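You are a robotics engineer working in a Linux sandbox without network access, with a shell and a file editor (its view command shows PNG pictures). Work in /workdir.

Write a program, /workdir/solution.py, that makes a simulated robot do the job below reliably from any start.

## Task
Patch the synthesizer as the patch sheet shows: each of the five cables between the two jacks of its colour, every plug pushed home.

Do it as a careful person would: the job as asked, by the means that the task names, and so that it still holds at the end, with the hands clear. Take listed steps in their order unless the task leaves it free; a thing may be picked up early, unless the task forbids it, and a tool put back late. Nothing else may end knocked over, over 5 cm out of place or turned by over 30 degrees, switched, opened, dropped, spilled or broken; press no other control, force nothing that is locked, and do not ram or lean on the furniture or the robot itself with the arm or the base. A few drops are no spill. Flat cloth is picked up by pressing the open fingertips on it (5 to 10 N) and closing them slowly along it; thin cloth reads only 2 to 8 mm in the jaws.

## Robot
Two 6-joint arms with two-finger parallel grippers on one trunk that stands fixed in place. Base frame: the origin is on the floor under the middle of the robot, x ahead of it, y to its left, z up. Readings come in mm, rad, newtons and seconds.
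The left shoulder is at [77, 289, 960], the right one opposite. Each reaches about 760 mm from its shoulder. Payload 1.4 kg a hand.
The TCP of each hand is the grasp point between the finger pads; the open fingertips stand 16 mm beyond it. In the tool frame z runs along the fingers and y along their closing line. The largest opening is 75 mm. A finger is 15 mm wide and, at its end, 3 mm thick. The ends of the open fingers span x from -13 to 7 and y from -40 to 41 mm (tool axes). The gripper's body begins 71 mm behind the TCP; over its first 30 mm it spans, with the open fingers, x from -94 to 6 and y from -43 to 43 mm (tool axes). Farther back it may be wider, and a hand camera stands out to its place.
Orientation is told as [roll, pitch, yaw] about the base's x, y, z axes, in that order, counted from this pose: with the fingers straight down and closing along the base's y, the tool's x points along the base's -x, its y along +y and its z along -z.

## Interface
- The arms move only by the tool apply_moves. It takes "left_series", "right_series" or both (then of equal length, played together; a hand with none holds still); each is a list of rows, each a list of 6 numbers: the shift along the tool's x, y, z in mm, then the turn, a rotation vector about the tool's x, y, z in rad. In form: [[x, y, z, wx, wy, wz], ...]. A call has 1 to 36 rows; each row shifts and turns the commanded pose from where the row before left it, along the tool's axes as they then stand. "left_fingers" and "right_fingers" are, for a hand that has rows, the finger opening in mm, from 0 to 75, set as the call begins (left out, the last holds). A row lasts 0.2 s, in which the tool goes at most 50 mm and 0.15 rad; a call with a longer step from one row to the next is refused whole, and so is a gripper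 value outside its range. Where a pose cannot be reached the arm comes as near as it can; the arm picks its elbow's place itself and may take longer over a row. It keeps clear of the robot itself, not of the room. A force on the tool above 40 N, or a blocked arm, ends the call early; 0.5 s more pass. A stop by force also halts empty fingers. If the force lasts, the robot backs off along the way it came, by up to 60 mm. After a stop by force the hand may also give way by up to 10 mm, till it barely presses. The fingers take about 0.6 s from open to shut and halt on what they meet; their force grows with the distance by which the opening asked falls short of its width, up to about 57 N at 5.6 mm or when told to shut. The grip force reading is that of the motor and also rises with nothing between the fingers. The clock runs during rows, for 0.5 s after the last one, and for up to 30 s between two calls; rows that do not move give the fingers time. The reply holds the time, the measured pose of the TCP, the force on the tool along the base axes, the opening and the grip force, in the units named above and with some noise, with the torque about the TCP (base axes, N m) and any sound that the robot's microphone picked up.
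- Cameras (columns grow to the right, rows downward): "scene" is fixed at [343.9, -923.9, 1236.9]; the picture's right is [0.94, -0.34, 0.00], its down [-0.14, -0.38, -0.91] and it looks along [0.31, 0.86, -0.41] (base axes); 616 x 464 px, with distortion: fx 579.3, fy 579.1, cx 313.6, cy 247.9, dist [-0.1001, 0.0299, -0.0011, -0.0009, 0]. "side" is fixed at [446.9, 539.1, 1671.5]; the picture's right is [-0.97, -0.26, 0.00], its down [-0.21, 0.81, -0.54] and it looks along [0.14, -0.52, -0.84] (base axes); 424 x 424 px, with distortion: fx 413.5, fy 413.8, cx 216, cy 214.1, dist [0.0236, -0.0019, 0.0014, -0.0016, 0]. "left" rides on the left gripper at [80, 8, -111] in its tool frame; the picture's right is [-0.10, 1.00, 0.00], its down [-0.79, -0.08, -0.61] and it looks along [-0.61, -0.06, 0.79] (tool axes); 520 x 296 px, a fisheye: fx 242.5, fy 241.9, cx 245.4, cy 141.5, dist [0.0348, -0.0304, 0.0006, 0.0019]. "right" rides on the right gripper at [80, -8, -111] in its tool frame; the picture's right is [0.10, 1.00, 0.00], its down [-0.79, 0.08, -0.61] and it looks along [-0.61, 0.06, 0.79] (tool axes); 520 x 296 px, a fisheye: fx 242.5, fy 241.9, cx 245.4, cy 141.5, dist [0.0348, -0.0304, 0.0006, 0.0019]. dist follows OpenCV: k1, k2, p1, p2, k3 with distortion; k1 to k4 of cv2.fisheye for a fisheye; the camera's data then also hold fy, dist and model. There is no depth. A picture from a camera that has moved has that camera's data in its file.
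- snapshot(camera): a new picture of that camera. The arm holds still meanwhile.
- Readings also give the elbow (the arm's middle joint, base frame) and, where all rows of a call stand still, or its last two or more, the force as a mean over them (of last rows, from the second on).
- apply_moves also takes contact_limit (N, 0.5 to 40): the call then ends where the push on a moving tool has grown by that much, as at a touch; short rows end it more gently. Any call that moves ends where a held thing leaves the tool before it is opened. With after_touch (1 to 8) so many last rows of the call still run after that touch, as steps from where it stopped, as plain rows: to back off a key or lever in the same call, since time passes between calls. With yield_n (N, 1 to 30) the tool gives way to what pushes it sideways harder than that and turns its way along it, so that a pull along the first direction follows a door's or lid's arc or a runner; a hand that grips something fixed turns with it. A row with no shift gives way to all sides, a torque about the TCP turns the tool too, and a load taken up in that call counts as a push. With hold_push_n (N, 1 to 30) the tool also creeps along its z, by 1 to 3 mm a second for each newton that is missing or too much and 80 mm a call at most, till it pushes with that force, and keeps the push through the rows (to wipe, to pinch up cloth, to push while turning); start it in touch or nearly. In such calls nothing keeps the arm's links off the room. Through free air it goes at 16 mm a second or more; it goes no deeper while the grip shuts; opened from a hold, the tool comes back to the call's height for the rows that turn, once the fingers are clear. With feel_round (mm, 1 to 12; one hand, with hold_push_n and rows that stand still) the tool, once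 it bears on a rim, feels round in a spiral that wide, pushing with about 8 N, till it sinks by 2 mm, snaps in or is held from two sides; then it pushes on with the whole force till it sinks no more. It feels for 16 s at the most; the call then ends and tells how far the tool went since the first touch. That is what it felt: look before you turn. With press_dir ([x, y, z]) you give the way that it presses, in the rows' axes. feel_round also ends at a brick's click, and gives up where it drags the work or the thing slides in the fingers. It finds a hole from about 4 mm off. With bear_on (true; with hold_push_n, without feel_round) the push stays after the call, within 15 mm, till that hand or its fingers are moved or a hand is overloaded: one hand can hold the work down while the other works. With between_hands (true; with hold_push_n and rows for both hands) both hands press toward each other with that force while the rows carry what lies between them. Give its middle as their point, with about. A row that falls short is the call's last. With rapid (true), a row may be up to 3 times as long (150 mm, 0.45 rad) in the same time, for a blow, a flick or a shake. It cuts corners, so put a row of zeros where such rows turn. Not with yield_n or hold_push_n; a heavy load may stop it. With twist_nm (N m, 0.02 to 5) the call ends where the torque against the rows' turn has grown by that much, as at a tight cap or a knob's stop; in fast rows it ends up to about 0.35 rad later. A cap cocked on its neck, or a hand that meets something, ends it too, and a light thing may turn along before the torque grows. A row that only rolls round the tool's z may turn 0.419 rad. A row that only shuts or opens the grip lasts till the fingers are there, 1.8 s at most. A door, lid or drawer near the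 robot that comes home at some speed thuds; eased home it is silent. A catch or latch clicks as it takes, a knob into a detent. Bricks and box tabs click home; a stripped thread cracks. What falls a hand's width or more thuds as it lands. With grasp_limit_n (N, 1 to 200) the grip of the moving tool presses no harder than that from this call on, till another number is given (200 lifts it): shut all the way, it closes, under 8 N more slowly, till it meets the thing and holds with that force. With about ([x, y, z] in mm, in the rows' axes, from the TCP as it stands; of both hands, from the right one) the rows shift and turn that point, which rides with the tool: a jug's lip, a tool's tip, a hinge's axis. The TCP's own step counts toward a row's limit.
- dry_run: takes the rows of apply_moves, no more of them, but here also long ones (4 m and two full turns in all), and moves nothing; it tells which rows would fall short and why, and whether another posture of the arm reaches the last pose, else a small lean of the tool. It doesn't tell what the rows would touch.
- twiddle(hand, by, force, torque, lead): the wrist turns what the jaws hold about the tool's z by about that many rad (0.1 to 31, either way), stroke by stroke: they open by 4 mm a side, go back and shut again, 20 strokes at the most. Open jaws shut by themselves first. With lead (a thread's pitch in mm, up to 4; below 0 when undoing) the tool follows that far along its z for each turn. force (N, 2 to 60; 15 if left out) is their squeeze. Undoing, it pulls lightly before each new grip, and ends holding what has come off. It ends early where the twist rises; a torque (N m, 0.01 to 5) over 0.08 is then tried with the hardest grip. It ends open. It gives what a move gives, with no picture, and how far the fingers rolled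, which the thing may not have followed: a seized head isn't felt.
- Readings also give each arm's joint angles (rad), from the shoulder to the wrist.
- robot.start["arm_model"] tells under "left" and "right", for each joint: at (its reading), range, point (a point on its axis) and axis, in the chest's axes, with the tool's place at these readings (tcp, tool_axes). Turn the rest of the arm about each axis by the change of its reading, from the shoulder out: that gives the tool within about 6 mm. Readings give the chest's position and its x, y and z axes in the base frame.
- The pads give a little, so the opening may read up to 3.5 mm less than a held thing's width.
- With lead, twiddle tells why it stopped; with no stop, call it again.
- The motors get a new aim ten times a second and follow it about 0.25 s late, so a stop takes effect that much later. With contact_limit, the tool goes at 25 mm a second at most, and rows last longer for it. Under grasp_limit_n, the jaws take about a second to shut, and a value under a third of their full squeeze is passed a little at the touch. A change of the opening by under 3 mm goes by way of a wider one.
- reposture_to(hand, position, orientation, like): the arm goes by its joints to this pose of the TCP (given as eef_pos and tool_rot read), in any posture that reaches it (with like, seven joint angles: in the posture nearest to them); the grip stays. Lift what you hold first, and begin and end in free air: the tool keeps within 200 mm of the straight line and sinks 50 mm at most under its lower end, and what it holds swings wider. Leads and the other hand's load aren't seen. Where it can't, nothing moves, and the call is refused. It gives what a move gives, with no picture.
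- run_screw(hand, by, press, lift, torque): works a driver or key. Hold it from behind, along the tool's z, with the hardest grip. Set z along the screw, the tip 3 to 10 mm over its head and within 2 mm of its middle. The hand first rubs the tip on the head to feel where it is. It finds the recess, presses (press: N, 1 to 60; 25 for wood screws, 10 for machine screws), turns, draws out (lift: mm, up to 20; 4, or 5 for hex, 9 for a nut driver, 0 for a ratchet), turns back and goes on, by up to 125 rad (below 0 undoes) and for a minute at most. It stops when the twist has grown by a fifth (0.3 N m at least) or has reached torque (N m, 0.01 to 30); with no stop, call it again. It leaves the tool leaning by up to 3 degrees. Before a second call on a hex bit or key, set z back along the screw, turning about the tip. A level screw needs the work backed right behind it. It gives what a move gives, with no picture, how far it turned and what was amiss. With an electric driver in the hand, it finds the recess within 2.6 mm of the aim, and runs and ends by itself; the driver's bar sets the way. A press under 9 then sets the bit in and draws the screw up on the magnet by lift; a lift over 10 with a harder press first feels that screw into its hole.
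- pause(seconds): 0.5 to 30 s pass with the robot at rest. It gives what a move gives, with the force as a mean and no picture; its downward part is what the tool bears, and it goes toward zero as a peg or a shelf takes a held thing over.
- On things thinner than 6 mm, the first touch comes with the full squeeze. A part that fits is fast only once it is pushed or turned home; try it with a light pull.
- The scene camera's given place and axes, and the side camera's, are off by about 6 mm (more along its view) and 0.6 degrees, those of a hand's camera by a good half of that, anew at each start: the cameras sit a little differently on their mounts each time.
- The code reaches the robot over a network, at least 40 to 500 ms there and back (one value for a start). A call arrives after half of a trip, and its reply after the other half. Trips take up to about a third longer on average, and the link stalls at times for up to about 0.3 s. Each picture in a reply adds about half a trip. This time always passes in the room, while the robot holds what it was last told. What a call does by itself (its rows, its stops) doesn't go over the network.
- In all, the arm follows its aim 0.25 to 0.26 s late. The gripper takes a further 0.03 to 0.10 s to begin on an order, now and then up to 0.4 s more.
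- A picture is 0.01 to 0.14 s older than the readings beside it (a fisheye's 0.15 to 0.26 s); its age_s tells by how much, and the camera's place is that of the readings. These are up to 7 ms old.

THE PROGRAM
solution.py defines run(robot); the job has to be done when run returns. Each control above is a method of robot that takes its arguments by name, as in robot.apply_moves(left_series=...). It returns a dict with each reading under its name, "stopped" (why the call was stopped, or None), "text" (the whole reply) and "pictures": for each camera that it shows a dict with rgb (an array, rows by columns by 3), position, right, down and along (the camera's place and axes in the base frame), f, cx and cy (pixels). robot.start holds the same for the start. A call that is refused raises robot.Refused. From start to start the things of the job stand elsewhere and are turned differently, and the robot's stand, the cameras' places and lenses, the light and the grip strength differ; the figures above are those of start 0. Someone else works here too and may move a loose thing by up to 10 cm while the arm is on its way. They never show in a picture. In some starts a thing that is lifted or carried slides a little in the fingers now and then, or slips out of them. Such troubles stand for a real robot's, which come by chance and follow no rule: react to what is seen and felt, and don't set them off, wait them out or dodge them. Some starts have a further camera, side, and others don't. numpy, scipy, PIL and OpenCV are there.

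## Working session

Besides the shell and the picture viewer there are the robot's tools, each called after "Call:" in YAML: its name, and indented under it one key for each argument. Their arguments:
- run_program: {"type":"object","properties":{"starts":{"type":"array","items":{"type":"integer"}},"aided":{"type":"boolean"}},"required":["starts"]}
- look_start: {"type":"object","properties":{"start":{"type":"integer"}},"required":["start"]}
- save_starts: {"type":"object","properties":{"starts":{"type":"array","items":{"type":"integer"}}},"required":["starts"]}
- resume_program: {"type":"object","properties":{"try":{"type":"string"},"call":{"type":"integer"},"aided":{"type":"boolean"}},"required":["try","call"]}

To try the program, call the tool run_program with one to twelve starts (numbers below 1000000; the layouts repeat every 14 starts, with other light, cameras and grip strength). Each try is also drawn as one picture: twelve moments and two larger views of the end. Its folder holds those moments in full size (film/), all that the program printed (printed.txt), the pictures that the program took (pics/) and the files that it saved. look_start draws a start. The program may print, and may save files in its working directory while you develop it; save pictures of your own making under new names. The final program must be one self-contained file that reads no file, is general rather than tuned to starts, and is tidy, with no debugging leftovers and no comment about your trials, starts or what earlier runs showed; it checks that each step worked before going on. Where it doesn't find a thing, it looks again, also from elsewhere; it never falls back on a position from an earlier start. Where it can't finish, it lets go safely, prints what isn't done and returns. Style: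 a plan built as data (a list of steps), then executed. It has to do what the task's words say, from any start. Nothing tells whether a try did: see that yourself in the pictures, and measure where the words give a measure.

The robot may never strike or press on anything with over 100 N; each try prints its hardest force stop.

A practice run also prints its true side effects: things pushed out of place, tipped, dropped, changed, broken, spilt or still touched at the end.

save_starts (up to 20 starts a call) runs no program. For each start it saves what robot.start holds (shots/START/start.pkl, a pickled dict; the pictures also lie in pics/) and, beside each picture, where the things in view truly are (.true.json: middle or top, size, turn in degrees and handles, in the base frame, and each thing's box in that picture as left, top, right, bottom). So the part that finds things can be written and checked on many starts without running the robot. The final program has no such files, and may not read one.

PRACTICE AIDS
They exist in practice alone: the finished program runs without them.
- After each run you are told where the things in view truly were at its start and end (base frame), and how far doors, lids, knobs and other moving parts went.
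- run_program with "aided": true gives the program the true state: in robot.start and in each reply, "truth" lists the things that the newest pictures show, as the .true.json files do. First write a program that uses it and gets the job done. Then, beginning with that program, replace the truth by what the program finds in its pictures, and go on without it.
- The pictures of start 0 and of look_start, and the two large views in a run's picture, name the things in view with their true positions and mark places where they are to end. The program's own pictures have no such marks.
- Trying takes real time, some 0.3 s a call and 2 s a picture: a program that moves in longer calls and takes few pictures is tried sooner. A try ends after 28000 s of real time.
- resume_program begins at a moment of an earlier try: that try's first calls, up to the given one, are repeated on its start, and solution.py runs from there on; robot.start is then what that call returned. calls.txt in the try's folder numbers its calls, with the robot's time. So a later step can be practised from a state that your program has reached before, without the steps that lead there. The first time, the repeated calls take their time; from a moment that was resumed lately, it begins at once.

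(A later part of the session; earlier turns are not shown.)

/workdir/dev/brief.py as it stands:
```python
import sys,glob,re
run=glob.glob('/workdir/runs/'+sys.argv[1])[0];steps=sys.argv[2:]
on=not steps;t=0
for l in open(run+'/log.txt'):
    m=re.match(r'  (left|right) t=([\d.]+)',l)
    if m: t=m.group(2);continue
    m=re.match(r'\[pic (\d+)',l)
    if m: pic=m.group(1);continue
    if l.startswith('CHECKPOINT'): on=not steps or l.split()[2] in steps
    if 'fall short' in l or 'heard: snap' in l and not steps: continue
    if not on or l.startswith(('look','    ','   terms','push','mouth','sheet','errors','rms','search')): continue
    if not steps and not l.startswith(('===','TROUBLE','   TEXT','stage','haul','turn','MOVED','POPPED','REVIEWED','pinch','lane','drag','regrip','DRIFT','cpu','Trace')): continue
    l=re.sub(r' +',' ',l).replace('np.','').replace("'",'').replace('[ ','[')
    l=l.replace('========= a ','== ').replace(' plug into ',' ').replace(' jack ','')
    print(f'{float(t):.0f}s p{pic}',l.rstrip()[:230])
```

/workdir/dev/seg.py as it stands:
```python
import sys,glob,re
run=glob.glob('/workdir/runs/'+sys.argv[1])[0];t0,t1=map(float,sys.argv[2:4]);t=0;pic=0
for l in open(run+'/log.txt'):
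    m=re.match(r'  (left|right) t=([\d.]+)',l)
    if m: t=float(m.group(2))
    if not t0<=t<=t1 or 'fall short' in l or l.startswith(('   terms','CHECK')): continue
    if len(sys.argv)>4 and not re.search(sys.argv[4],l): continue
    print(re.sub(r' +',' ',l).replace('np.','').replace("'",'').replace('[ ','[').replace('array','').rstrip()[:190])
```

```bash
cd /workdir; cat runs/026_start1014/printed.txt | head -40; grep -n "PIN 0 2.0" -A22 runs/026_start1017/log.txt | cut -c1-200 | sed 's/  */ /g'; grep -n "PIN -3.5 2.4" -B12 -A22 runs/026_start1009/log.txt | cut -c1-200| sed 's/  */ /g'
```

```text
a purple plug into IN jack 6: the plug has slipped
a purple plug into IN jack 6: no loose purple plug is in sight
a purple plug into IN jack 6: no loose purple plug is in sight
a purple plug into IN jack 6: no loose purple plug is in sight
a purple plug into IN jack 6: no loose purple plug is in sight
a purple plug into IN jack 6: no hand gets at a purple plug
a purple plug into OUT jack 3: no hand gets at a purple plug
a purple plug into OUT jack 3: no hand gets at a purple plug
a purple plug into OUT jack 3: no loose purple plug is in sight
a purple plug into OUT jack 3: no loose purple plug is in sight
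a purple plug into OUT jack 3: no loose purple plug is in sight
a purple plug into OUT jack 3: no hand gets at a purple plug
a purple plug into OUT jack 3: no hand gets at a purple plug
a purple plug into OUT jack 3: no loose purple plug is in sight
577:PIN 0 2.0
578- right t=754.9 rows=5 at=[ 342. -174.5 920.7] err=[-1.5 -3.3 1.5] F=[-1.2 -0.7 -0.4] w=19.4 {'grasp_limit_n': 200, 'right_fingers': 20.0} g=0.1 
579- right t=756.8 rows=7 at=[ 344.8 -173.7 920.4] err=[ 0.6 -1.8 0.3] F=[-1.2 -0.1 -0.7] w=19.4 {} g=0.1 
580- right t=759.0 rows=8 at=[ 346.4 -174.9 917.5] err=[-1.6 -1.9 0.2] F=[-2.2 -0.6 -0.7] w=19.7 {} g=0.4 
581- right t=761.0 rows=7 at=[ 348.6 -173.2 917.1] err=[-0.7 -1.7 -0.1] F=[-0.5 -0.9 1.1] w=19.7 {} g=0.1 
582- right t=762.8 rows=5 at=[ 348.1 -173.8 915.9] err=[-1.2 -2.3 -1.2] F=[ 0.1 -0.2 -0.2] w=10.5 {'grasp_limit_n': 200, 'right_fingers': 0.0} g=50.9 
583- left t=764.6 rows=5 at=[ 334.9 -142. 894.4] err=[0.6 0.8 1.4] F=[-0.2 0.3 1.2] w=20.1 {'grasp_limit_n': 200, 'left_fingers': 20.0} g=0.0 
584- left t=766.4 rows=6 at=[331.6 -86.6 895.2] err=[-0.8 0.5 -1.6] F=[ 1.3 -1. -1.2] w=20.1 {} g=0.0 
585-mouth turn 0.0 1.1191503532568863
586- left t=771.2 rows=19 at=[321.6 463.2 984.8] err=[ 1.6 3.2 -0.2] F=[-1.5 -1. -0.7] w=20.1 {} g=0.0 
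587- right t=774.6 rows=13 at=[ 469.2 -167.8 871.6] err=[-2.7 -1. -0.6] F=[0.4 0.1 0.7] w=10.5 {} g=51.5 
588- right t=776.6 rows=7 at=[ 469.8 -168.6 847.1] err=[-2.1 -1.7 -1. ] F=[0.5 0. 1.5] w=10.5 {} g=50.4 
589- left t=782.6 rows=25 at=[389.8 13.5 856.7] err=[1.9 2. 1.8] F=[-1.7 1.9 0.3] w=0.0 {'left_fingers': 0.0} g=41.3 
590-[pic 71 left]
591-look left (24, array([-1.8, -2.4, 0.8, -0.2, 0.3, -0.2]))
592- terms [96. 66. 52. 27.]
593-hold [28.6 -0. 28. ] was [28. 0. 25.8] lean 63.0 side 0.4 [np.True_] from [-91.4 157.2 149.6]
594- left t=789.6 rows=24 at=[420.9 -17.9 896.9] err=[0.6 0.5 2. ] F=[ 0.8 0.2 -0.3] w=0.0 {} g=41.6 
595-[pic 72 left]
596-look left (35, array([-0.7, -1.4, 1.1, -0.1, -0. , 0. ]))
597- terms [96. 66. 51. 26.] [89. 61. 49. 78.]
598-hold [28.6 0.2 28.1] was [28.6 -0. 28. ] lean 62.6 side -0.4 [np.True_, np.True_] from [-237.6 16. 124.7]
599- right t=793.0 rows=7 at=[ 467.7 -167.2 839.2] err=[ 0.1 -0.9 0.8] F=[ 0.3 -0.5 -0.4] w=10.5 {} g=50.8 
756- left t=1049.0 rows=5 at=[497.3 190.3 801.1] err=[5.4 0.9 2.6] F=[-2.6 0.8 0.5] w=28.0 {'left_fingers': 28.0} g=0.1 
757-[pic 85 left]
758-refit by [-2. -0.3 -0.5] turn 0 evidence 0.72 [1. 0.9 0. 0.9]
759- left t=1051.6 rows=6 at=[502.9 185.6 769. ] err=[4.4 1.9 2.1] F=[0.6 0.2 0.1] w=28.0 {} g=0.1 
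760- left t=1053.7 rows=6 at=[499.6 184.8 759. ] err=[6.4 2.7 4.4] F=[-2.5 1.7 3.8] w=28.0 {} g=0.0 
761-set down off by [-1.6 2.8 -0.7 0.5 0.6 0.3]
762- left t=1057.0 rows=7 at=[499.6 184.1 758.9] err=[6.3 1.9 4.4] F=[-0.7 -0.5 3.5] w=11.2 {'grasp_limit_n': 10, 'left_fingers': 0.0} g=6.2 
763- left t=1058.8 rows=5 at=[492.2 191.8 797.3] err=[4.9 1.3 1.2] F=[ 0.2 0. -0.9] w=10.4 {'grasp_limit_n': 200} g=57.5 
764- left t=1064.5 rows=22 at=[429.2 111. 914.7] err=[ 4. 2.3 -0.2] F=[-0.2 1.7 -0.1] w=10.4 {} g=57.5 
765- right t=1070.1 rows=21 at=[407.7 28.8 917.9] err=[ 0.6 -0.4 0.6] F=[-1.5 -1.4 -0.2] w=16.8 {'right_fingers': 17.0} g=0.0 
766- right t=1073.0 rows=10 at=[423.5 81.8 901.9] err=[-0.4 -0.3 -0.2] F=[ 0.5 -0.2 0.4] w=16.8 {} g=0.0 
767- right t=1075.1 rows=5 at=[423.1 81.2 901.2] err=[-0.8 -0.9 -1. ] F=[-0.5 -0.3 0.8] w=2.4 {'grasp_limit_n': 200, 'right_fingers': 0.0} g=56.9 
768:PIN -3.5 2.4
769- left t=1077.1 rows=5 at=[429.5 109.7 916. ] err=[4.2 1.1 1.1] F=[-1.1 -0.3 1.7] w=20.4 {'grasp_limit_n': 200, 'left_fingers': 20.0} g=0.1 
770- left t=1079.6 rows=8 at=[434.9 116.6 920.7] err=[5.5 0.6 3.8] F=[-0.7 0.6 1. ] w=20.4 {} g=0.0 
771- left t=1082.0 rows=8 at=[438.1 117.5 919. ] err=[3.8 1.3 2.2] F=[-2.1 1.1 0.5] w=20.4 {} g=0.0 
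772- left t=1084.3 rows=7 at=[435.2 116.8 916.4] err=[3.8 1.4 1.3] F=[-1.5 0. -0.1] w=20.4 {} g=0.0 
773- left t=1086.3 rows=5 at=[435. 116.2 917.1] err=[3.6 0.8 2. ] F=[-1.3 0.5 0.3] w=10.4 {'grasp_limit_n': 200, 'left_fingers': 0.0} g=57.3 
774- right t=1088.4 rows=5 at=[423.5 80.8 900.4] err=[-0.4 -1.3 -1.8] F=[ 0.5 -0.4 0.9] w=20.0 {'grasp_limit_n': 200, 'right_fingers': 20.0} g=0.2 
775- right t=1090.5 rows=6 at=[408.6 32.3 916.4] err=[ 0.4 1.5 -0.8] F=[ 1.7 1.3 -1.5] w=20.0 {} g=0.0 
776-mouth turn 0.0 1.3116966245470165
777- right t=1096.2 rows=21 at=[ 319.8 -458.8 988.8] err=[-0.2 1.3 3.2] F=[-1.5 -0.2 -0.4] w=20.0 {} g=0.0 
778- left t=1100.1 rows=13 at=[472. 69.5 873.4] err=[3.9 0.3 0.7] F=[-1.9 1.9 0.2] w=10.4 {} g=57.4 
779- left t=1102.4 rows=7 at=[472.5 70.6 850.3] err=[4.4 1.5 1.6] F=[ 0.4 -0.2 1.3] w=10.4 {} g=57.4 
780- right t=1108.7 rows=24 at=[ 361. -110.8 855.8] err=[ 0.2 -1.4 0.3] F=[-1.2 -0.9 0.2] w=0.0 {'right_fingers': 0.0} g=42.8 
781-[pic 86 right]
782-look right (28, array([ 0. , 0.8, 0.6, 0.7, 0.3, -0. ]))
783- terms [99. 72. 48. 26.]
784-hold [32.2 0.2 27. ] was [28. 0. 25.8] lean 62.4 side -0.5 [np.True_] from [-133.5 -159.1 147.3]
785- right t=1117.0 rows=24 at=[356.5 -80.5 897.1] err=[-3.8 -1. 1.6] F=[-1. -1.4 0.5] w=0.0 {} g=42.7 
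786-[pic 87 right]
787-look right (32, array([ 0.7, -0.7, 1.5, 0.2, 0.2, -0. ]))
788- terms [99. 72. 47. 25.] [100. 83. 61. 60.]
789-hold [32.2 -0.5 26.9] was [32.2 0.2 27. ] lean 62.1 side -0.1 [np.True_, np.True_] from [-294.7 5.7 122.2]
790- TEXT ['left hand would fall short: row 1 (row 1: the arm would meet the other arm; short by 6.0 mm and 0.035 rad; no clear posture reaches the last pose from here; it does with the tool turned 
```

View /workdir/runs/026_start1014/film/05_658s.png

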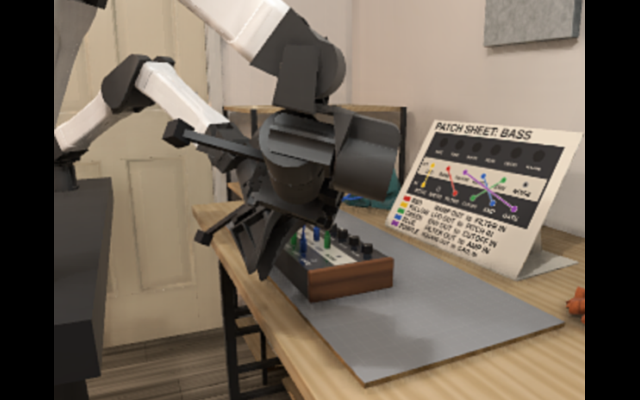

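```bash
cd /workdir; python dev/brief.py 026_start1016 | cut -c1-200; python dev/seg.py 026_start1016 0 3000 "gap|REVIEW|SWEEP|heard" | tail -50
```

```text
94s p18 ========= the purple cable out from behind the synthesizer
94s p18 == green OUT5
186s p24 == blue IN5
237s p29 DRIFT (float64(4.2403234308645725), float64(5.284087260272145)) 42
260s p30 regrip [2.1 1.6 -0.8]
270s p30 == blue OUT4
428s p43 regrip [-0.1 0.4 -0.1]
438s p43 == green IN4
534s p50 == purple IN6
558s p52 haul left at [37. -277. -45.5] heading -0 rise 0 roll 0 lean 140 room 13 other [37. -347.] cost 5.1
558s p52 haul right at [39.5 -342.3 -45.5] heading -30 rise 0 roll 0 lean 110 room 46 other [74.5 -281.7] cost 5.1
558s p52 haul left at [37. -277. -45.5] heading -0 rise 0 roll 0 lean 130 room 36 other [37. -347.] cost 5.1
558s p52 haul right at [39.5 -342.3 -45.5] heading -30 rise 0 roll 0 lean 110 room 46 other [74.5 -281.7] cost 5.1
617s p53 == purple IN6
700s p61 == purple OUT3
759s p66 TROUBLE the plug sits too badly in the hand
789s p66 stage left at [-23. -336. -40.9] heading 60 rise 20 roll 0 lean 50 room 33 cost 4.7
808s p66 == purple OUT3
870s p71 TROUBLE the plug sits too badly in the hand
896s p71 stage left at [-23. -336. -40.9] heading 60 rise 20 roll 0 lean 59 room 43 cost 5.0
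917s p71 == purple OUT3
1068s p78 TROUBLE the plug sits too badly in the hand
1089s p78 stage left at [37. -336. -40.9] heading 90 rise 20 roll 0 lean 47 room 32 cost 14.9
1123s p78 == purple OUT3
1482s p105 TROUBLE the pin does not find the
1495s p105 stage right at [-63. -312. -45.5] heading 75 rise 0 roll 20 lean 70 room 15 cost 16.9
1522s p105 == purple OUT3
1581s p109 DRIFT (float64(9.68976891014222), float64(0.5370224586844188)) 21
1587s p110 DRIFT (float64(13.067596098500944), float64(2.0339336516303774)) 22
1592s p111 DRIFT (float64(11.382985868553407), float64(0.3782558904032385)) 11
1598s p112 DRIFT (float64(9.137451515438944), float64(0.6184990629433287)) 19
1598s p112 MOVED [-8. 4.4 0.6 0. 0. -0.1]
1656s p117 regrip [1.2 -0.4 0. ]
1672s p117 regrip [0.5 0. -0.1]
1682s p117 regrip [1.3 -1. -0.5]
1708s p119 == yellow OUT1
1826s p126 == yellow IN1
1937s p132 == red OUT2
2060s p140 == red IN3
2202s p158 DRIFT (float64(1.9900350115672774), float64(6.129231278988982)) 11
2226s p160 haul left at [26.7 -318.5 -40.9] heading 60 rise 20 roll 0 lean 60 room 27 other [87.3 -353.5] cost 6.6
2236s p160  TEXT [heard: pop]
2272s p160 == red IN3
2373s p167 regrip [1.8 1.5 0.2]
2383s p167 == red OUT2
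2490s p178 == look at all plugs
2523s p184 REVIEWED [] {(IN, 0): float64(-0.0034206614311642625), (IN, 2): float64(-1.396402154454563), (IN, 3): float64(-2.2483840791227294), (IN, 4): float64(-1.180288085249117), (IN, 5): float64(0.
2527s p184 cpu 393.826121268
 TEXT [heard: snap]
 TEXT [heard: snap]
 TEXT [heard: snap]
 TEXT [heard: snap]
 TEXT [heard: snap]
SWEEP [-0.3 0.9 0. ] 5 [-0.8 1.3 0. ] 92
SWEEP [-0.4 0.9 0. ] -5 [-3.3 4.2 0. ] 89
SWEEP [0.4 -0.9 0. ] 5 [-1.9 2.2 0. ] 95
SWEEP [-0.2 1. 0. ] -5 [-0. -1. 0.] 127
gap (OUT, 2) 2.2 evidence 0.78 of 2
 TEXT [heard: snap]
 TEXT [heard: snap]
 TEXT [heard: snap]
 TEXT [heard: pop]
 TEXT [heard: snap]
 TEXT [heard: snap]
gap (IN, 0) -0.0 evidence 1.33 of 2
gap (IN, 2) -1.4 evidence 1.49 of 2
gap (IN, 3) -2.2 evidence 1.38 of 2
gap (IN, 4) -2.5 evidence 0.67 of 2
gap (IN, 4) -1.2 evidence 1.31 of 3
gap (IN, 5) 1.3 evidence 0.54 of 3
gap (IN, 5) 0.8 evidence 1.09 of 4
gap (OUT, 0) 0.8 evidence 0.29 of 4
gap (OUT, 0) 0.3 evidence 1.21 of 5
gap (OUT, 1) 1.1 evidence 0.68 of 5
gap (OUT, 1) 1.0 evidence 1.37 of 6
gap (OUT, 2) 0.3 evidence 1.52 of 6
gap (OUT, 3) 0.6 evidence 2.60 of 6
gap (OUT, 4) 2.6 evidence 0.81 of 6
REVIEWED [] {(IN, 0): float64(-0.0034206614311642625), (IN, 2): float64(-1.396402154454563), (IN, 3): float64(-2.2483840791227294), (IN, 4): float64(-1.180288085249117), (IN, 5): float64(0.7
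```

```bash
cd /workdir; python dev/brief.py 026_start1030 | cut -c1-200 | head -70
```

```text
91s p18 ========= the purple cable out from behind the synthesizer
91s p18 == green OUT5
189s p26 regrip [0.6 0.4 0.3]
199s p26 == blue IN5
212s p28 DRIFT (float64(5.189029760110624), float64(1.8356215927194215)) 32
273s p32 regrip [0.9 0.3 1.7]
283s p32 == blue OUT4
431s p47 TROUBLE the right arm cannot reach its way
450s p47 stage right at [37. -336. -45.5] heading 150 rise 0 roll 0 lean 99 room 49 cost 8.4
464s p47  TEXT [heard: thud, stopped in row 10 (right hand): the held thing left the tool; the commanded pose is now the measured one]
471s p47 == blue OUT4
592s p58 regrip [0.2 -0.3 -0.5]
592s p58 TROUBLE the plug has slipped
602s p58 == blue OUT4
622s p61 TROUBLE the plug does not stand in its
629s p61 == blue OUT4
826s p75 == green IN4
897s p82 TROUBLE the left arm cannot reach its way
915s p82 stage left at [-3. -312. -45.5] heading 90 rise 0 roll 0 lean 79 room 24 cost 3.1
932s p82 == green IN4
1019s p90 TROUBLE the left arm cannot reach its way
1019s p90  TEXT [heard: pop]
1054s p94 POPPED [(IN, 3), (IN, 4), (OUT, 3), (OUT, 4)] {(IN, 3): 99.0, (IN, 4): 99.0, (OUT, 3): 99.0, (OUT, 4): 99.0}
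1054s p94 == green OUT5
1081s p97 TROUBLE the plug does not stand in its
1088s p97 == green OUT5
1108s p100 DRIFT (float64(168.86977387412188), float64(4.809476558798482)) 8
1154s p104  TEXT [heard: pop]
1183s p108 TROUBLE the plug does not show in the hand
1194s p108 stage left at [-43. -312. -40.9] heading 90 rise 20 roll 0 lean 60 room 27 cost 7.8
1223s p108 == green OUT5
1228s p109 DRIFT (float64(123.95247676732245), float64(35.26617505200483)) 6
1280s p115 DRIFT (float64(124.10239738589166), float64(37.254320051207756)) 5
1285s p116 TROUBLE the plug does not show in the hand
1297s p116 stage right at [-43. -312. -40.9] heading 90 rise 20 roll 0 lean 60 room 27 cost 5.9
1317s p116 == blue OUT4
1338s p119 TROUBLE the plug does not stand in its
1343s p119 == blue OUT4
1379s p123 TROUBLE the plugs body is not in the jaws (they read 0.0 mm)
1382s p123 == green OUT5
1419s p125  TEXT [stopped in row 5 (left hand): the force on the tool passed its limit at 40 N (the readings are from after the stop); the commanded pose is now the measured one]
1420s p125 TROUBLE the left arm was stopped: stopped in row 5 (left hand): the force on the tool passed its limit at 40 N (the readings are from after the stop); the commanded pose is now the measured
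1420s p125  TEXT [heard: thud]
1425s p125 == green OUT5
1469s p127 TROUBLE the plug has slipped
1477s p127 == green OUT5
1506s p131 DRIFT (float64(132.79341287681234), float64(49.284659469881944)) 5
1520s p133 DRIFT (float64(124.933052858166), float64(18.147570499033534)) 5
1572s p136 TROUBLE the plug has slipped
1580s p136 == green OUT5
1671s p145 TROUBLE the plug has slipped
1679s p145 == green OUT5
1707s p149 DRIFT (float64(95.68139222775822), float64(8.152538492003613)) 5
1721s p151 DRIFT (float64(130.74378506502174), float64(16.970485360831105)) 5
1775s p155 TROUBLE the plug has slipped
1783s p155 == blue OUT4
1805s p159 DRIFT (float64(126.57124269816674), float64(9.990058072814868)) 5
1922s p175 TROUBLE the plug has slipped
1930s p175 == blue OUT4
2028s p190 DRIFT (float64(121.10892427221955), float64(30.100471514442006)) 5
2052s p193 DRIFT (float64(119.96990899568642), float64(23.326874113414203)) 7
2081s p195 TROUBLE the plug has slipped
2089s p195 == blue OUT4
2237s p215 TROUBLE the plug has slipped
2245s p215 == blue OUT4
2297s p223 DRIFT (float64(89.73473036311067), float64(35.03004944632826)) 5
2388s p235 TROUBLE the plug has slipped
2396s p235 == blue OUT4
2513s p252 DRIFT (float64(126.39270799510727), float64(7.769759204918172)) 5
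2542s p255 TROUBLE the plug has slipped
```

```bash
cd /workdir; python dev/seg.py 026_start1016 700 1125 | grep -vE "^ (left|right) t=|^\[pic|^look|cheapest|^ purple" | cut -c1-200; python dev/seg.py 026_start1016 1600 1710 | cut -c1-170
```

```text
========= a purple plug into OUT jack 3
brushing route 44
LYING purple [[24.1 -350.9 -45.4] head 84 rise 0 ev 1.8] TRUE []
grasp left lean 65 roll 0 skew 0 bite 6.0 direct True cost 1.5 room 21.0 open 28.0 deeper 0.1 clutter 0/58
brushing route 10
refit by [-5.6 -4.7 2.1] turn -0 evidence 0.97 [1. 1. 0. 1.]
set down off by [-0.7 2.7 3.2 -0. 1.2 -0.2]
mouth turn 0.0 1.3106034286614174
hold [10.1 1.5 24. ] was [28.3 0. 22. ] lean 50.5 side 0.1 [True_] from [94.5 -215.6 144.9]
hold [10.7 3.1 23.8] was [10.1 1.5 24. ] lean 50.5 side 0.9 [True_, True_] from [185.1 -122.9 126.6]
TROUBLE the plug sits too badly in the hand
stage left at [-23. -336. -40.9] heading 60 rise 20 roll 0 lean 50 room 33 cost 4.7
set down off by [0.1 -0. 1. -0.1 0.5 -0.2]
brushing route 18
========= a purple plug into OUT jack 3
LYING purple [[-54.9 -238.8 -45.4] head -25 rise -0 ev 1.8] TRUE []
grasp left lean 70 roll 0 skew 0 bite 6.0 direct True cost 3.4 room 28.1 open 28.0 deeper 0.1 clutter 10/109
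refit by [0.5 -0.3 1.4] turn -1 evidence 0.95 [1. 1. 0. 1.]
set down off by [0.4 -0.1 1.8 0.3 -0. 0.3]
mouth turn 0.0 1.3808158951652345
hold [14.5 0.8 21.6] was [29.3 0. 20.4] lean 61.0 side 0.4 [True_] from [94.8 -217.1 143.4]
hold [11.9 4.9 20.4] was [14.5 0.8 21.6] lean 58.9 side -1.2 [True_, True_] from [185.9 -124.6 125. ]
TROUBLE the plug sits too badly in the hand
stage left at [-23. -336. -40.9] heading 60 rise 20 roll 0 lean 59 room 43 cost 5.0
set down off by [-0.4 0.4 1.1 0.1 -0.3 -0.1]
========= a purple plug into OUT jack 3
LYING purple [[-35.8 -283.1 -45.4] head -38 rise -0 ev 1.9] TRUE []
grasp left lean 75 roll 10 skew 0 bite 4.6 direct True cost 5.9 room 29.2 open 28.0 deeper 0.0 clutter 11/90
refit by [-1.3 -1.6 1.2] turn -1 evidence 0.97 [1. 1. 0. 1.]
set down off by [0.6 -3.1 4. -0.6 0. 0.2]
mouth turn 0.0 1.4244147401596692
hold [32. 0.1 15.5] was [30. 0. 19.1] lean 79.4 side -0.5 [True_] from [100.3 -212.9 147.2]
hold [32. 0.3 12.2] was [32. 0.1 15.5] lean 91.6 side -0.5 [True_, True_] from [-137.3 -244.2 156.3]
relay left at [5.8 -64.2 192.9] back [-0.5 0.9 0.1] to 60 helper lean 135 turn 90 q [-34. -11. 148. -29. 19. -91.] [-14. -1. 140. -30. -31. -83.] [32. 29. 75. 39. 45. -15.] cost 4.0 of 21
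PIN -3.5 10.4
PIN 0 2.2
mouth turn 0.0 1.2108433150873008
hold [9.2 1.4 25.9] was [28. 0. 25.8] lean 46.1 side 0.1 [True_] from [102.4 -213.4 146.6]
hold [11. 4.4 25.1] was [9.2 1.4 25.9] lean 47.4 side 0.2 [True_, True_] from [187.7 -120.3 123. ]
TROUBLE the plug sits too badly in the hand
stage left at [37. -336. -40.9] heading 90 rise 20 roll 0 lean 47 room 32 cost 14.9
set down off by [0.9 1.1 1.3 0.1 -0.3 -0.3]
brushing route 12
========= a purple plug into OUT jack 3
 left t=1602.1 rows=7 at=[467.2 145.5 843.1] err=[3.8 -1.1 -2. ] F=[0.4 0. 0.8] w=10.4 {} g=43.7
 right t=1608.6 rows=27 at=[298.7 -60.3 855.9] err=[0.5 0.1 -1.9] F=[0.1 -0.3 1.4] w=0.0 {} g=39.4
[pic 113 right]
look right (16, ([-2.2, 2.7, 1. , 0.2, -0. , 0.1]))
hold [29.9 -7.9 21.5] was [22.2 -11.6 33.9] lean 74.8 side -0.6 [True_] from [-75.9 -263.1 142.9]
brushing route 16
 right t=1615.5 rows=25 at=[562.3 -19.4 853.5] err=[1.6 -1. -4.4] F=[-3.3 -0.9 -0.1] w=0.0 {} g=38.8
[pic 114 right]
look right (18, ([-2. , 1.8, -0.2, 0.1, 0.2, 0.3]))
hold [33.5 -0.4 24.1] was [29.9 -7.9 21.5] lean 75.4 side -0.4 [True_, True_] from [177. -125.3 111.7]
 left t=1618.6 rows=8 at=[466.8 133.6 840.5] err=[2.7 1.4 -0.8] F=[-0.8 0.8 1.2] w=10.4 {} g=44.3
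 left t=1620.6 rows=7 at=[463. 130.3 840.7] err=[1. -0.8 -1.2] F=[0.5 0.2 1.4] w=10.4 {} g=44.3
 left t=1622.6 rows=7 at=[463.7 131.4 840.5] err=[0.8 -1.2 -1.8] F=[-0.7 0.2 1. ] w=10.4 {} g=44.1
[pic 115 right]
look right (19, ([-1.8, 1.4, 0.2, 0.1, 0.2, 0.2]))
hold [33.4 -0. 24.7] was [33.5 -0.4 24.1] lean 74.1 side -0.2 [True_, True_] from [177. -124.9 111.5]
 left t=1625.6 rows=7 at=[464.4 131.5 842.4] err=[1.3 -1.2 -1.1] F=[-0.9 0.4 1.1] w=10.4 {} g=44.4
[pic 116 right]
look right (19, ([-1.3, 0.9, 0.3, 0.1, 0.1, 0.2]))
hold [34. 1.3 24.6] was [33.4 -0. 24.7] lean 76.2 side 0.4 [True_, True_] from [176.7 -124.7 111.4]
 left t=1628.5 rows=7 at=[462.4 132.2 841.7] err=[1.7 -0.2 -1.2] F=[-0.3 0. 1. ] w=10.4 {} g=44.4
 left t=1630.5 rows=7 at=[463. 132. 840.8] err=[2.7 0.3 -2.1] F=[-0.4 0. 1.7] w=10.4 {} g=44.2
 left t=1632.5 rows=7 at=[461.5 130.8 841.4] err=[2.1 -0.3 -2.2] F=[-0.2 -0.5 0.7] w=10.4 {} g=44.4
[pic 117 right]
look right (19, ([-0.8, 0.6, 0.4, 0.1, 0.1, 0.1]))
hold [33.5 1.1 24.9] was [34. 1.3 24.6] lean 73.9 side -0.2 [True_, True_] from [176.8 -124.7 111.4]
 left t=1635.6 rows=9 at=[462.8 130.7 832.2] err=[6.8 -2.2 10.2] F=[1.6 -0.9 3.4] w=10.4 {} g=44.2
enter tip [0. -0.2 -4.6] [1.6 -0.9 3.4]
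 left t=1640.5 rows=21 at=[462.9 131. 829.2] err=[7.1 -1.9 7.1] F=[3.2 -1.2 1.7] w=10.4 {} g=43.9
enter tip [-0.4 0.2 -7.8] [3.2 -1.2 1.7]
 right t=1646.0 rows=24 at=[318.2 -461.6 986.4] err=[-1.8 -1.7 -1.5] F=[-0.8 -0.1 0.8] w=0.0 {} g=39.1
 left t=1647.4 rows=4 at=[462.5 130.8 826.6] err=[9.2 -3.6 16.6] F=[-4. 1.4 6.4] w=10.4 {} g=44.5
push 5 tip [-0.6 -0.2 -10.3] [-4. 1.4 6.4] 0
 left t=1648.6 rows=3 at=[462.8 130.2 827.6] err=[-0. -1. 1.] F=[-2.4 2. 3.3] w=10.4 {} g=44.2
 left t=1649.8 rows=3 at=[463.1 129.9 827.7] err=[0.3 -0.3 0.1] F=[-4.6 3.5 4.3] w=10.4 {} g=44.1
 left t=1651.4 rows=5 at=[464.2 129.1 828.8] err=[1.4 -1.1 1.2] F=[-0.7 1.6 0. ] w=15.5 {grasp_limit_n: 200, left_fingers: 16.0} g=0.1
 left t=1652.8 rows=4 at=[466.8 126.4 823.8] err=[0.4 -1.2 -1. ] F=[-0.2 0. -1.3] w=15.5 {} g=0.1
 left t=1654.0 rows=3 at=[467.1 126.5 824.5] err=[1. -2.2 -0.9] F=[0.5 -0.8 -1.2] w=15.5 {} g=0.1
 left t=1655.8 rows=5 at=[467.5 127.4 824.8] err=[1.4 -1.3 -0.6] F=[3. -1.3 -0.2] w=10.8 {grasp_limit_n: 200, left_fingers: 0.0} g=51.1
regrip [1.2 -0.4 0. ]
 left t=1657.2 rows=4 at=[466.4 126.3 820.8] err=[9.7 -5.4 13.5] F=[-5.5 3.2 11.1] w=10.8 {} g=50.9
push 5 tip [-0.4 -2.5 -13.2] [-5.5 3.2 11.1] 0
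 left t=1658.5 rows=4 at=[466.4 124.8 818.9] err=[16.8 -9.6 24.8] F=[-4.7 5.4 14.1] w=10.8 {} g=51.0
push 8 tip [-0.2 -4.1 -15. ] [-4.7 5.4 14.1] 0
 left t=1660.0 rows=4 at=[465.9 124.6 816.9] err=[23.7 -12.7 33.3] F=[-6.7 6. 17.2] w=10.8 {} g=51.1
push 11 tip [-0.8 -4.5 -17.1] [-6.7 6. 17.2] 0
 left t=1661.3 rows=4 at=[465.8 125.2 816.1] err=[31.5 -15. 41.1] F=[-3.5 3.6 18.3] w=10.8 {} g=51.0
push 14 tip [-1. -3.9 -17.9] [-3.5 3.6 18.3] 0
 left t=1662.8 rows=4 at=[463.2 126. 814.3] err=[37. -17.2 47.4] F=[-0.9 0.9 16.6] w=10.8 {} g=51.3
push 17 tip [-3.9 -3. -19.8] [-0.9 0.9 16.6] 0
 left t=1664.3 rows=5 at=[468.6 124. 822. ] err=[1. -3.3 1.6] F=[-2.4 2.3 1.1] w=10.8 {} g=50.9
 left t=1665.5 rows=3 at=[468.4 123.4 821.3] err=[-0.2 -0.7 -0.7] F=[-8. 6.7 5.9] w=10.8 {} g=50.9
 left t=1667.3 rows=5 at=[469.7 121.5 822.6] err=[1. -2.6 0.6] F=[-2.1 1.3 1.1] w=15.8 {grasp_limit_n: 200, left_fingers: 16.0} g=0.1
 left t=1668.5 rows=3 at=[470.5 121.7 823.1] err=[1.7 -2.2 -0.9] F=[0.5 -0.1 -1.4] w=15.8 {} g=0.1
 left t=1669.7 rows=3 at=[468.6 123.1 823.8] err=[1.2 -2.4 -0.8] F=[0.1 0.2 -1.6] w=15.8 {} g=0.0
 left t=1671.5 rows=5 at=[469. 123.9 823.9] err=[1.6 -1.6 -0.7] F=[2.5 -1.1 0. ] w=10.4 {grasp_limit_n: 200, left_fingers: 0.0} g=51.1
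regrip [0.5 0. -0.1]
 left t=1672.8 rows=4 at=[468.7 123. 821.8] err=[10.4 -5.4 15.5] F=[-4.3 4.4 10.4] w=10.4 {} g=51.3
push 5 tip [2. -5.9 -12.2] [-4.3 4.4 10.4] 0
 left t=1674.2 rows=4 at=[468.7 123. 820.2] err=[17.5 -8.2 25.3] F=[-7.7 6. 16.5] w=10.4 {} g=50.9
push 8 tip [1.8 -5.9 -13.8] [-7.7 6. 16.5] 0
 left t=1675.6 rows=4 at=[470.7 121.8 822.5] err=[1.3 -2.1 2. ] F=[-8.7 7.7 9. ] w=10.4 {} g=51.1
 left t=1676.8 rows=3 at=[471.1 121.7 822.9] err=[0.4 -0.1 0.3] F=[-8.1 7.5 8.4] w=10.4 {} g=50.9
 left t=1678.4 rows=5 at=[471.7 120.7 821.8] err=[1. -1.2 -0.7] F=[-1.4 0.6 1. ] w=15.5 {grasp_limit_n: 200, left_fingers: 16.0} g=0.1
 left t=1679.6 rows=3 at=[472.8 120.2 823. ] err=[2.2 -1. -1. ] F=[-0.2 0. -0.6] w=15.5 {} g=0.1
 left t=1680.8 rows=3 at=[472.7 120.4 824.4] err=[3.4 -1.7 -0.3] F=[0.3 -0.7 -2.1] w=15.5 {} g=0.1
 left t=1682.5 rows=5 at=[472.1 120.3 823.5] err=[2.8 -1.8 -1.2] F=[0.9 -0.5 -0.1] w=10.8 {grasp_limit_n: 200, left_fingers: 0.0} g=50.9
regrip [1.3 -1. -0.5]
 left t=1683.9 rows=4 at=[471. 119.9 821.8] err=[10. -4.9 16.1] F=[-2.4 1.8 9.7] w=10.8 {} g=50.9
push 5 tip [4.4 -8.7 -12.2] [-2.4 1.8 9.7] 0
 left t=1685.3 rows=4 at=[471.3 119.4 820.5] err=[17.4 -8.3 25.8] F=[-3.8 4.3 13.8] w=10.8 {} g=51.0
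push 8 tip [4.8 -9.3 -13.5] [-3.8 4.3 13.8] 0
 left t=1686.8 rows=4 at=[470.3 119.5 818.3] err=[24. -11.2 33.9] F=[-4.6 5. 16.4] w=10.8 {} g=51.4
push 11 tip [3.5 -9.3 -15.8] [-4.6 5. 16.4] 0
 left t=1688.2 rows=4 at=[469.5 119.9 817.5] err=[31.1 -13.7 43.2] F=[-2.4 2.5 16.7] w=10.8 {} g=50.7
push 14 tip [2.7 -8.9 -16.5] [-2.4 2.5 16.7] 0
 left t=1689.6 rows=4 at=[468.2 120.2 815.7] err=[38. -16.7 49.8] F=[-1.4 2.6 18.8] w=10.8 {} g=51.0
push 17 tip [1.2 -8.5 -18.4] [-1.4 2.6 18.8] 0
 left t=1691.0 rows=4 at=[466.1 120.8 812.4] err=[44.6 -19.4 54.3] F=[-1.1 2. 20.8] w=10.8 {} g=51.1
push 20 tip [-1.3 -7.9 -21.7] [-1.1 2. 20.8] 0
 left t=1692.6 rows=5 at=[472.9 118.6 822.6] err=[0.8 -1.6 2.2] F=[-3.8 1.8 1.3] w=10.8 {} g=50.8
 left t=1694.3 rows=5 at=[472.9 118.8 822.2] err=[0.8 -1.4 1.8] F=[-0.3 1.1 -0.1] w=19.8 {grasp_limit_n: 200, left_fingers: 20.0} g=0.0
 left t=1695.7 rows=4 at=[462.5 131.3 837.5] err=[3. -2.3 -0.1] F=[0.8 -0.6 -1.4] w=19.8 {} g=0.1
 left t=1697.3 rows=5 at=[455.4 141.3 895.9] err=[2.1 0. -2.7] F=[-0.2 0.2 -1.2] w=19.8 {} g=0.1
 left t=1701.7 rows=18 at=[387.2 208.1 857.1] err=[2.6 -2.5 -0.6] F=[-0.8 1.9 0. ] w=0.0 {left_fingers: 0.0} g=39.2
[pic 118 left]
look left (22, ([-1.6, 2.4, 0.2, 0.1, 0.3, -0.2]))
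 left t=1708.4 rows=25 at=[536.2 179.5 897.2] err=[1.7 -1. -0.6] F=[-2.6 -0.3 0.4] w=0.0 {} g=39.3
[pic 119 left]
look left (18, ([-1.7, 1.2, 0.3, -0.1, 0.1, -0.1]))
gap (OUT, 2) 2.2 evidence 0.78 of 2
========= a yellow plug into OUT jack 1
```

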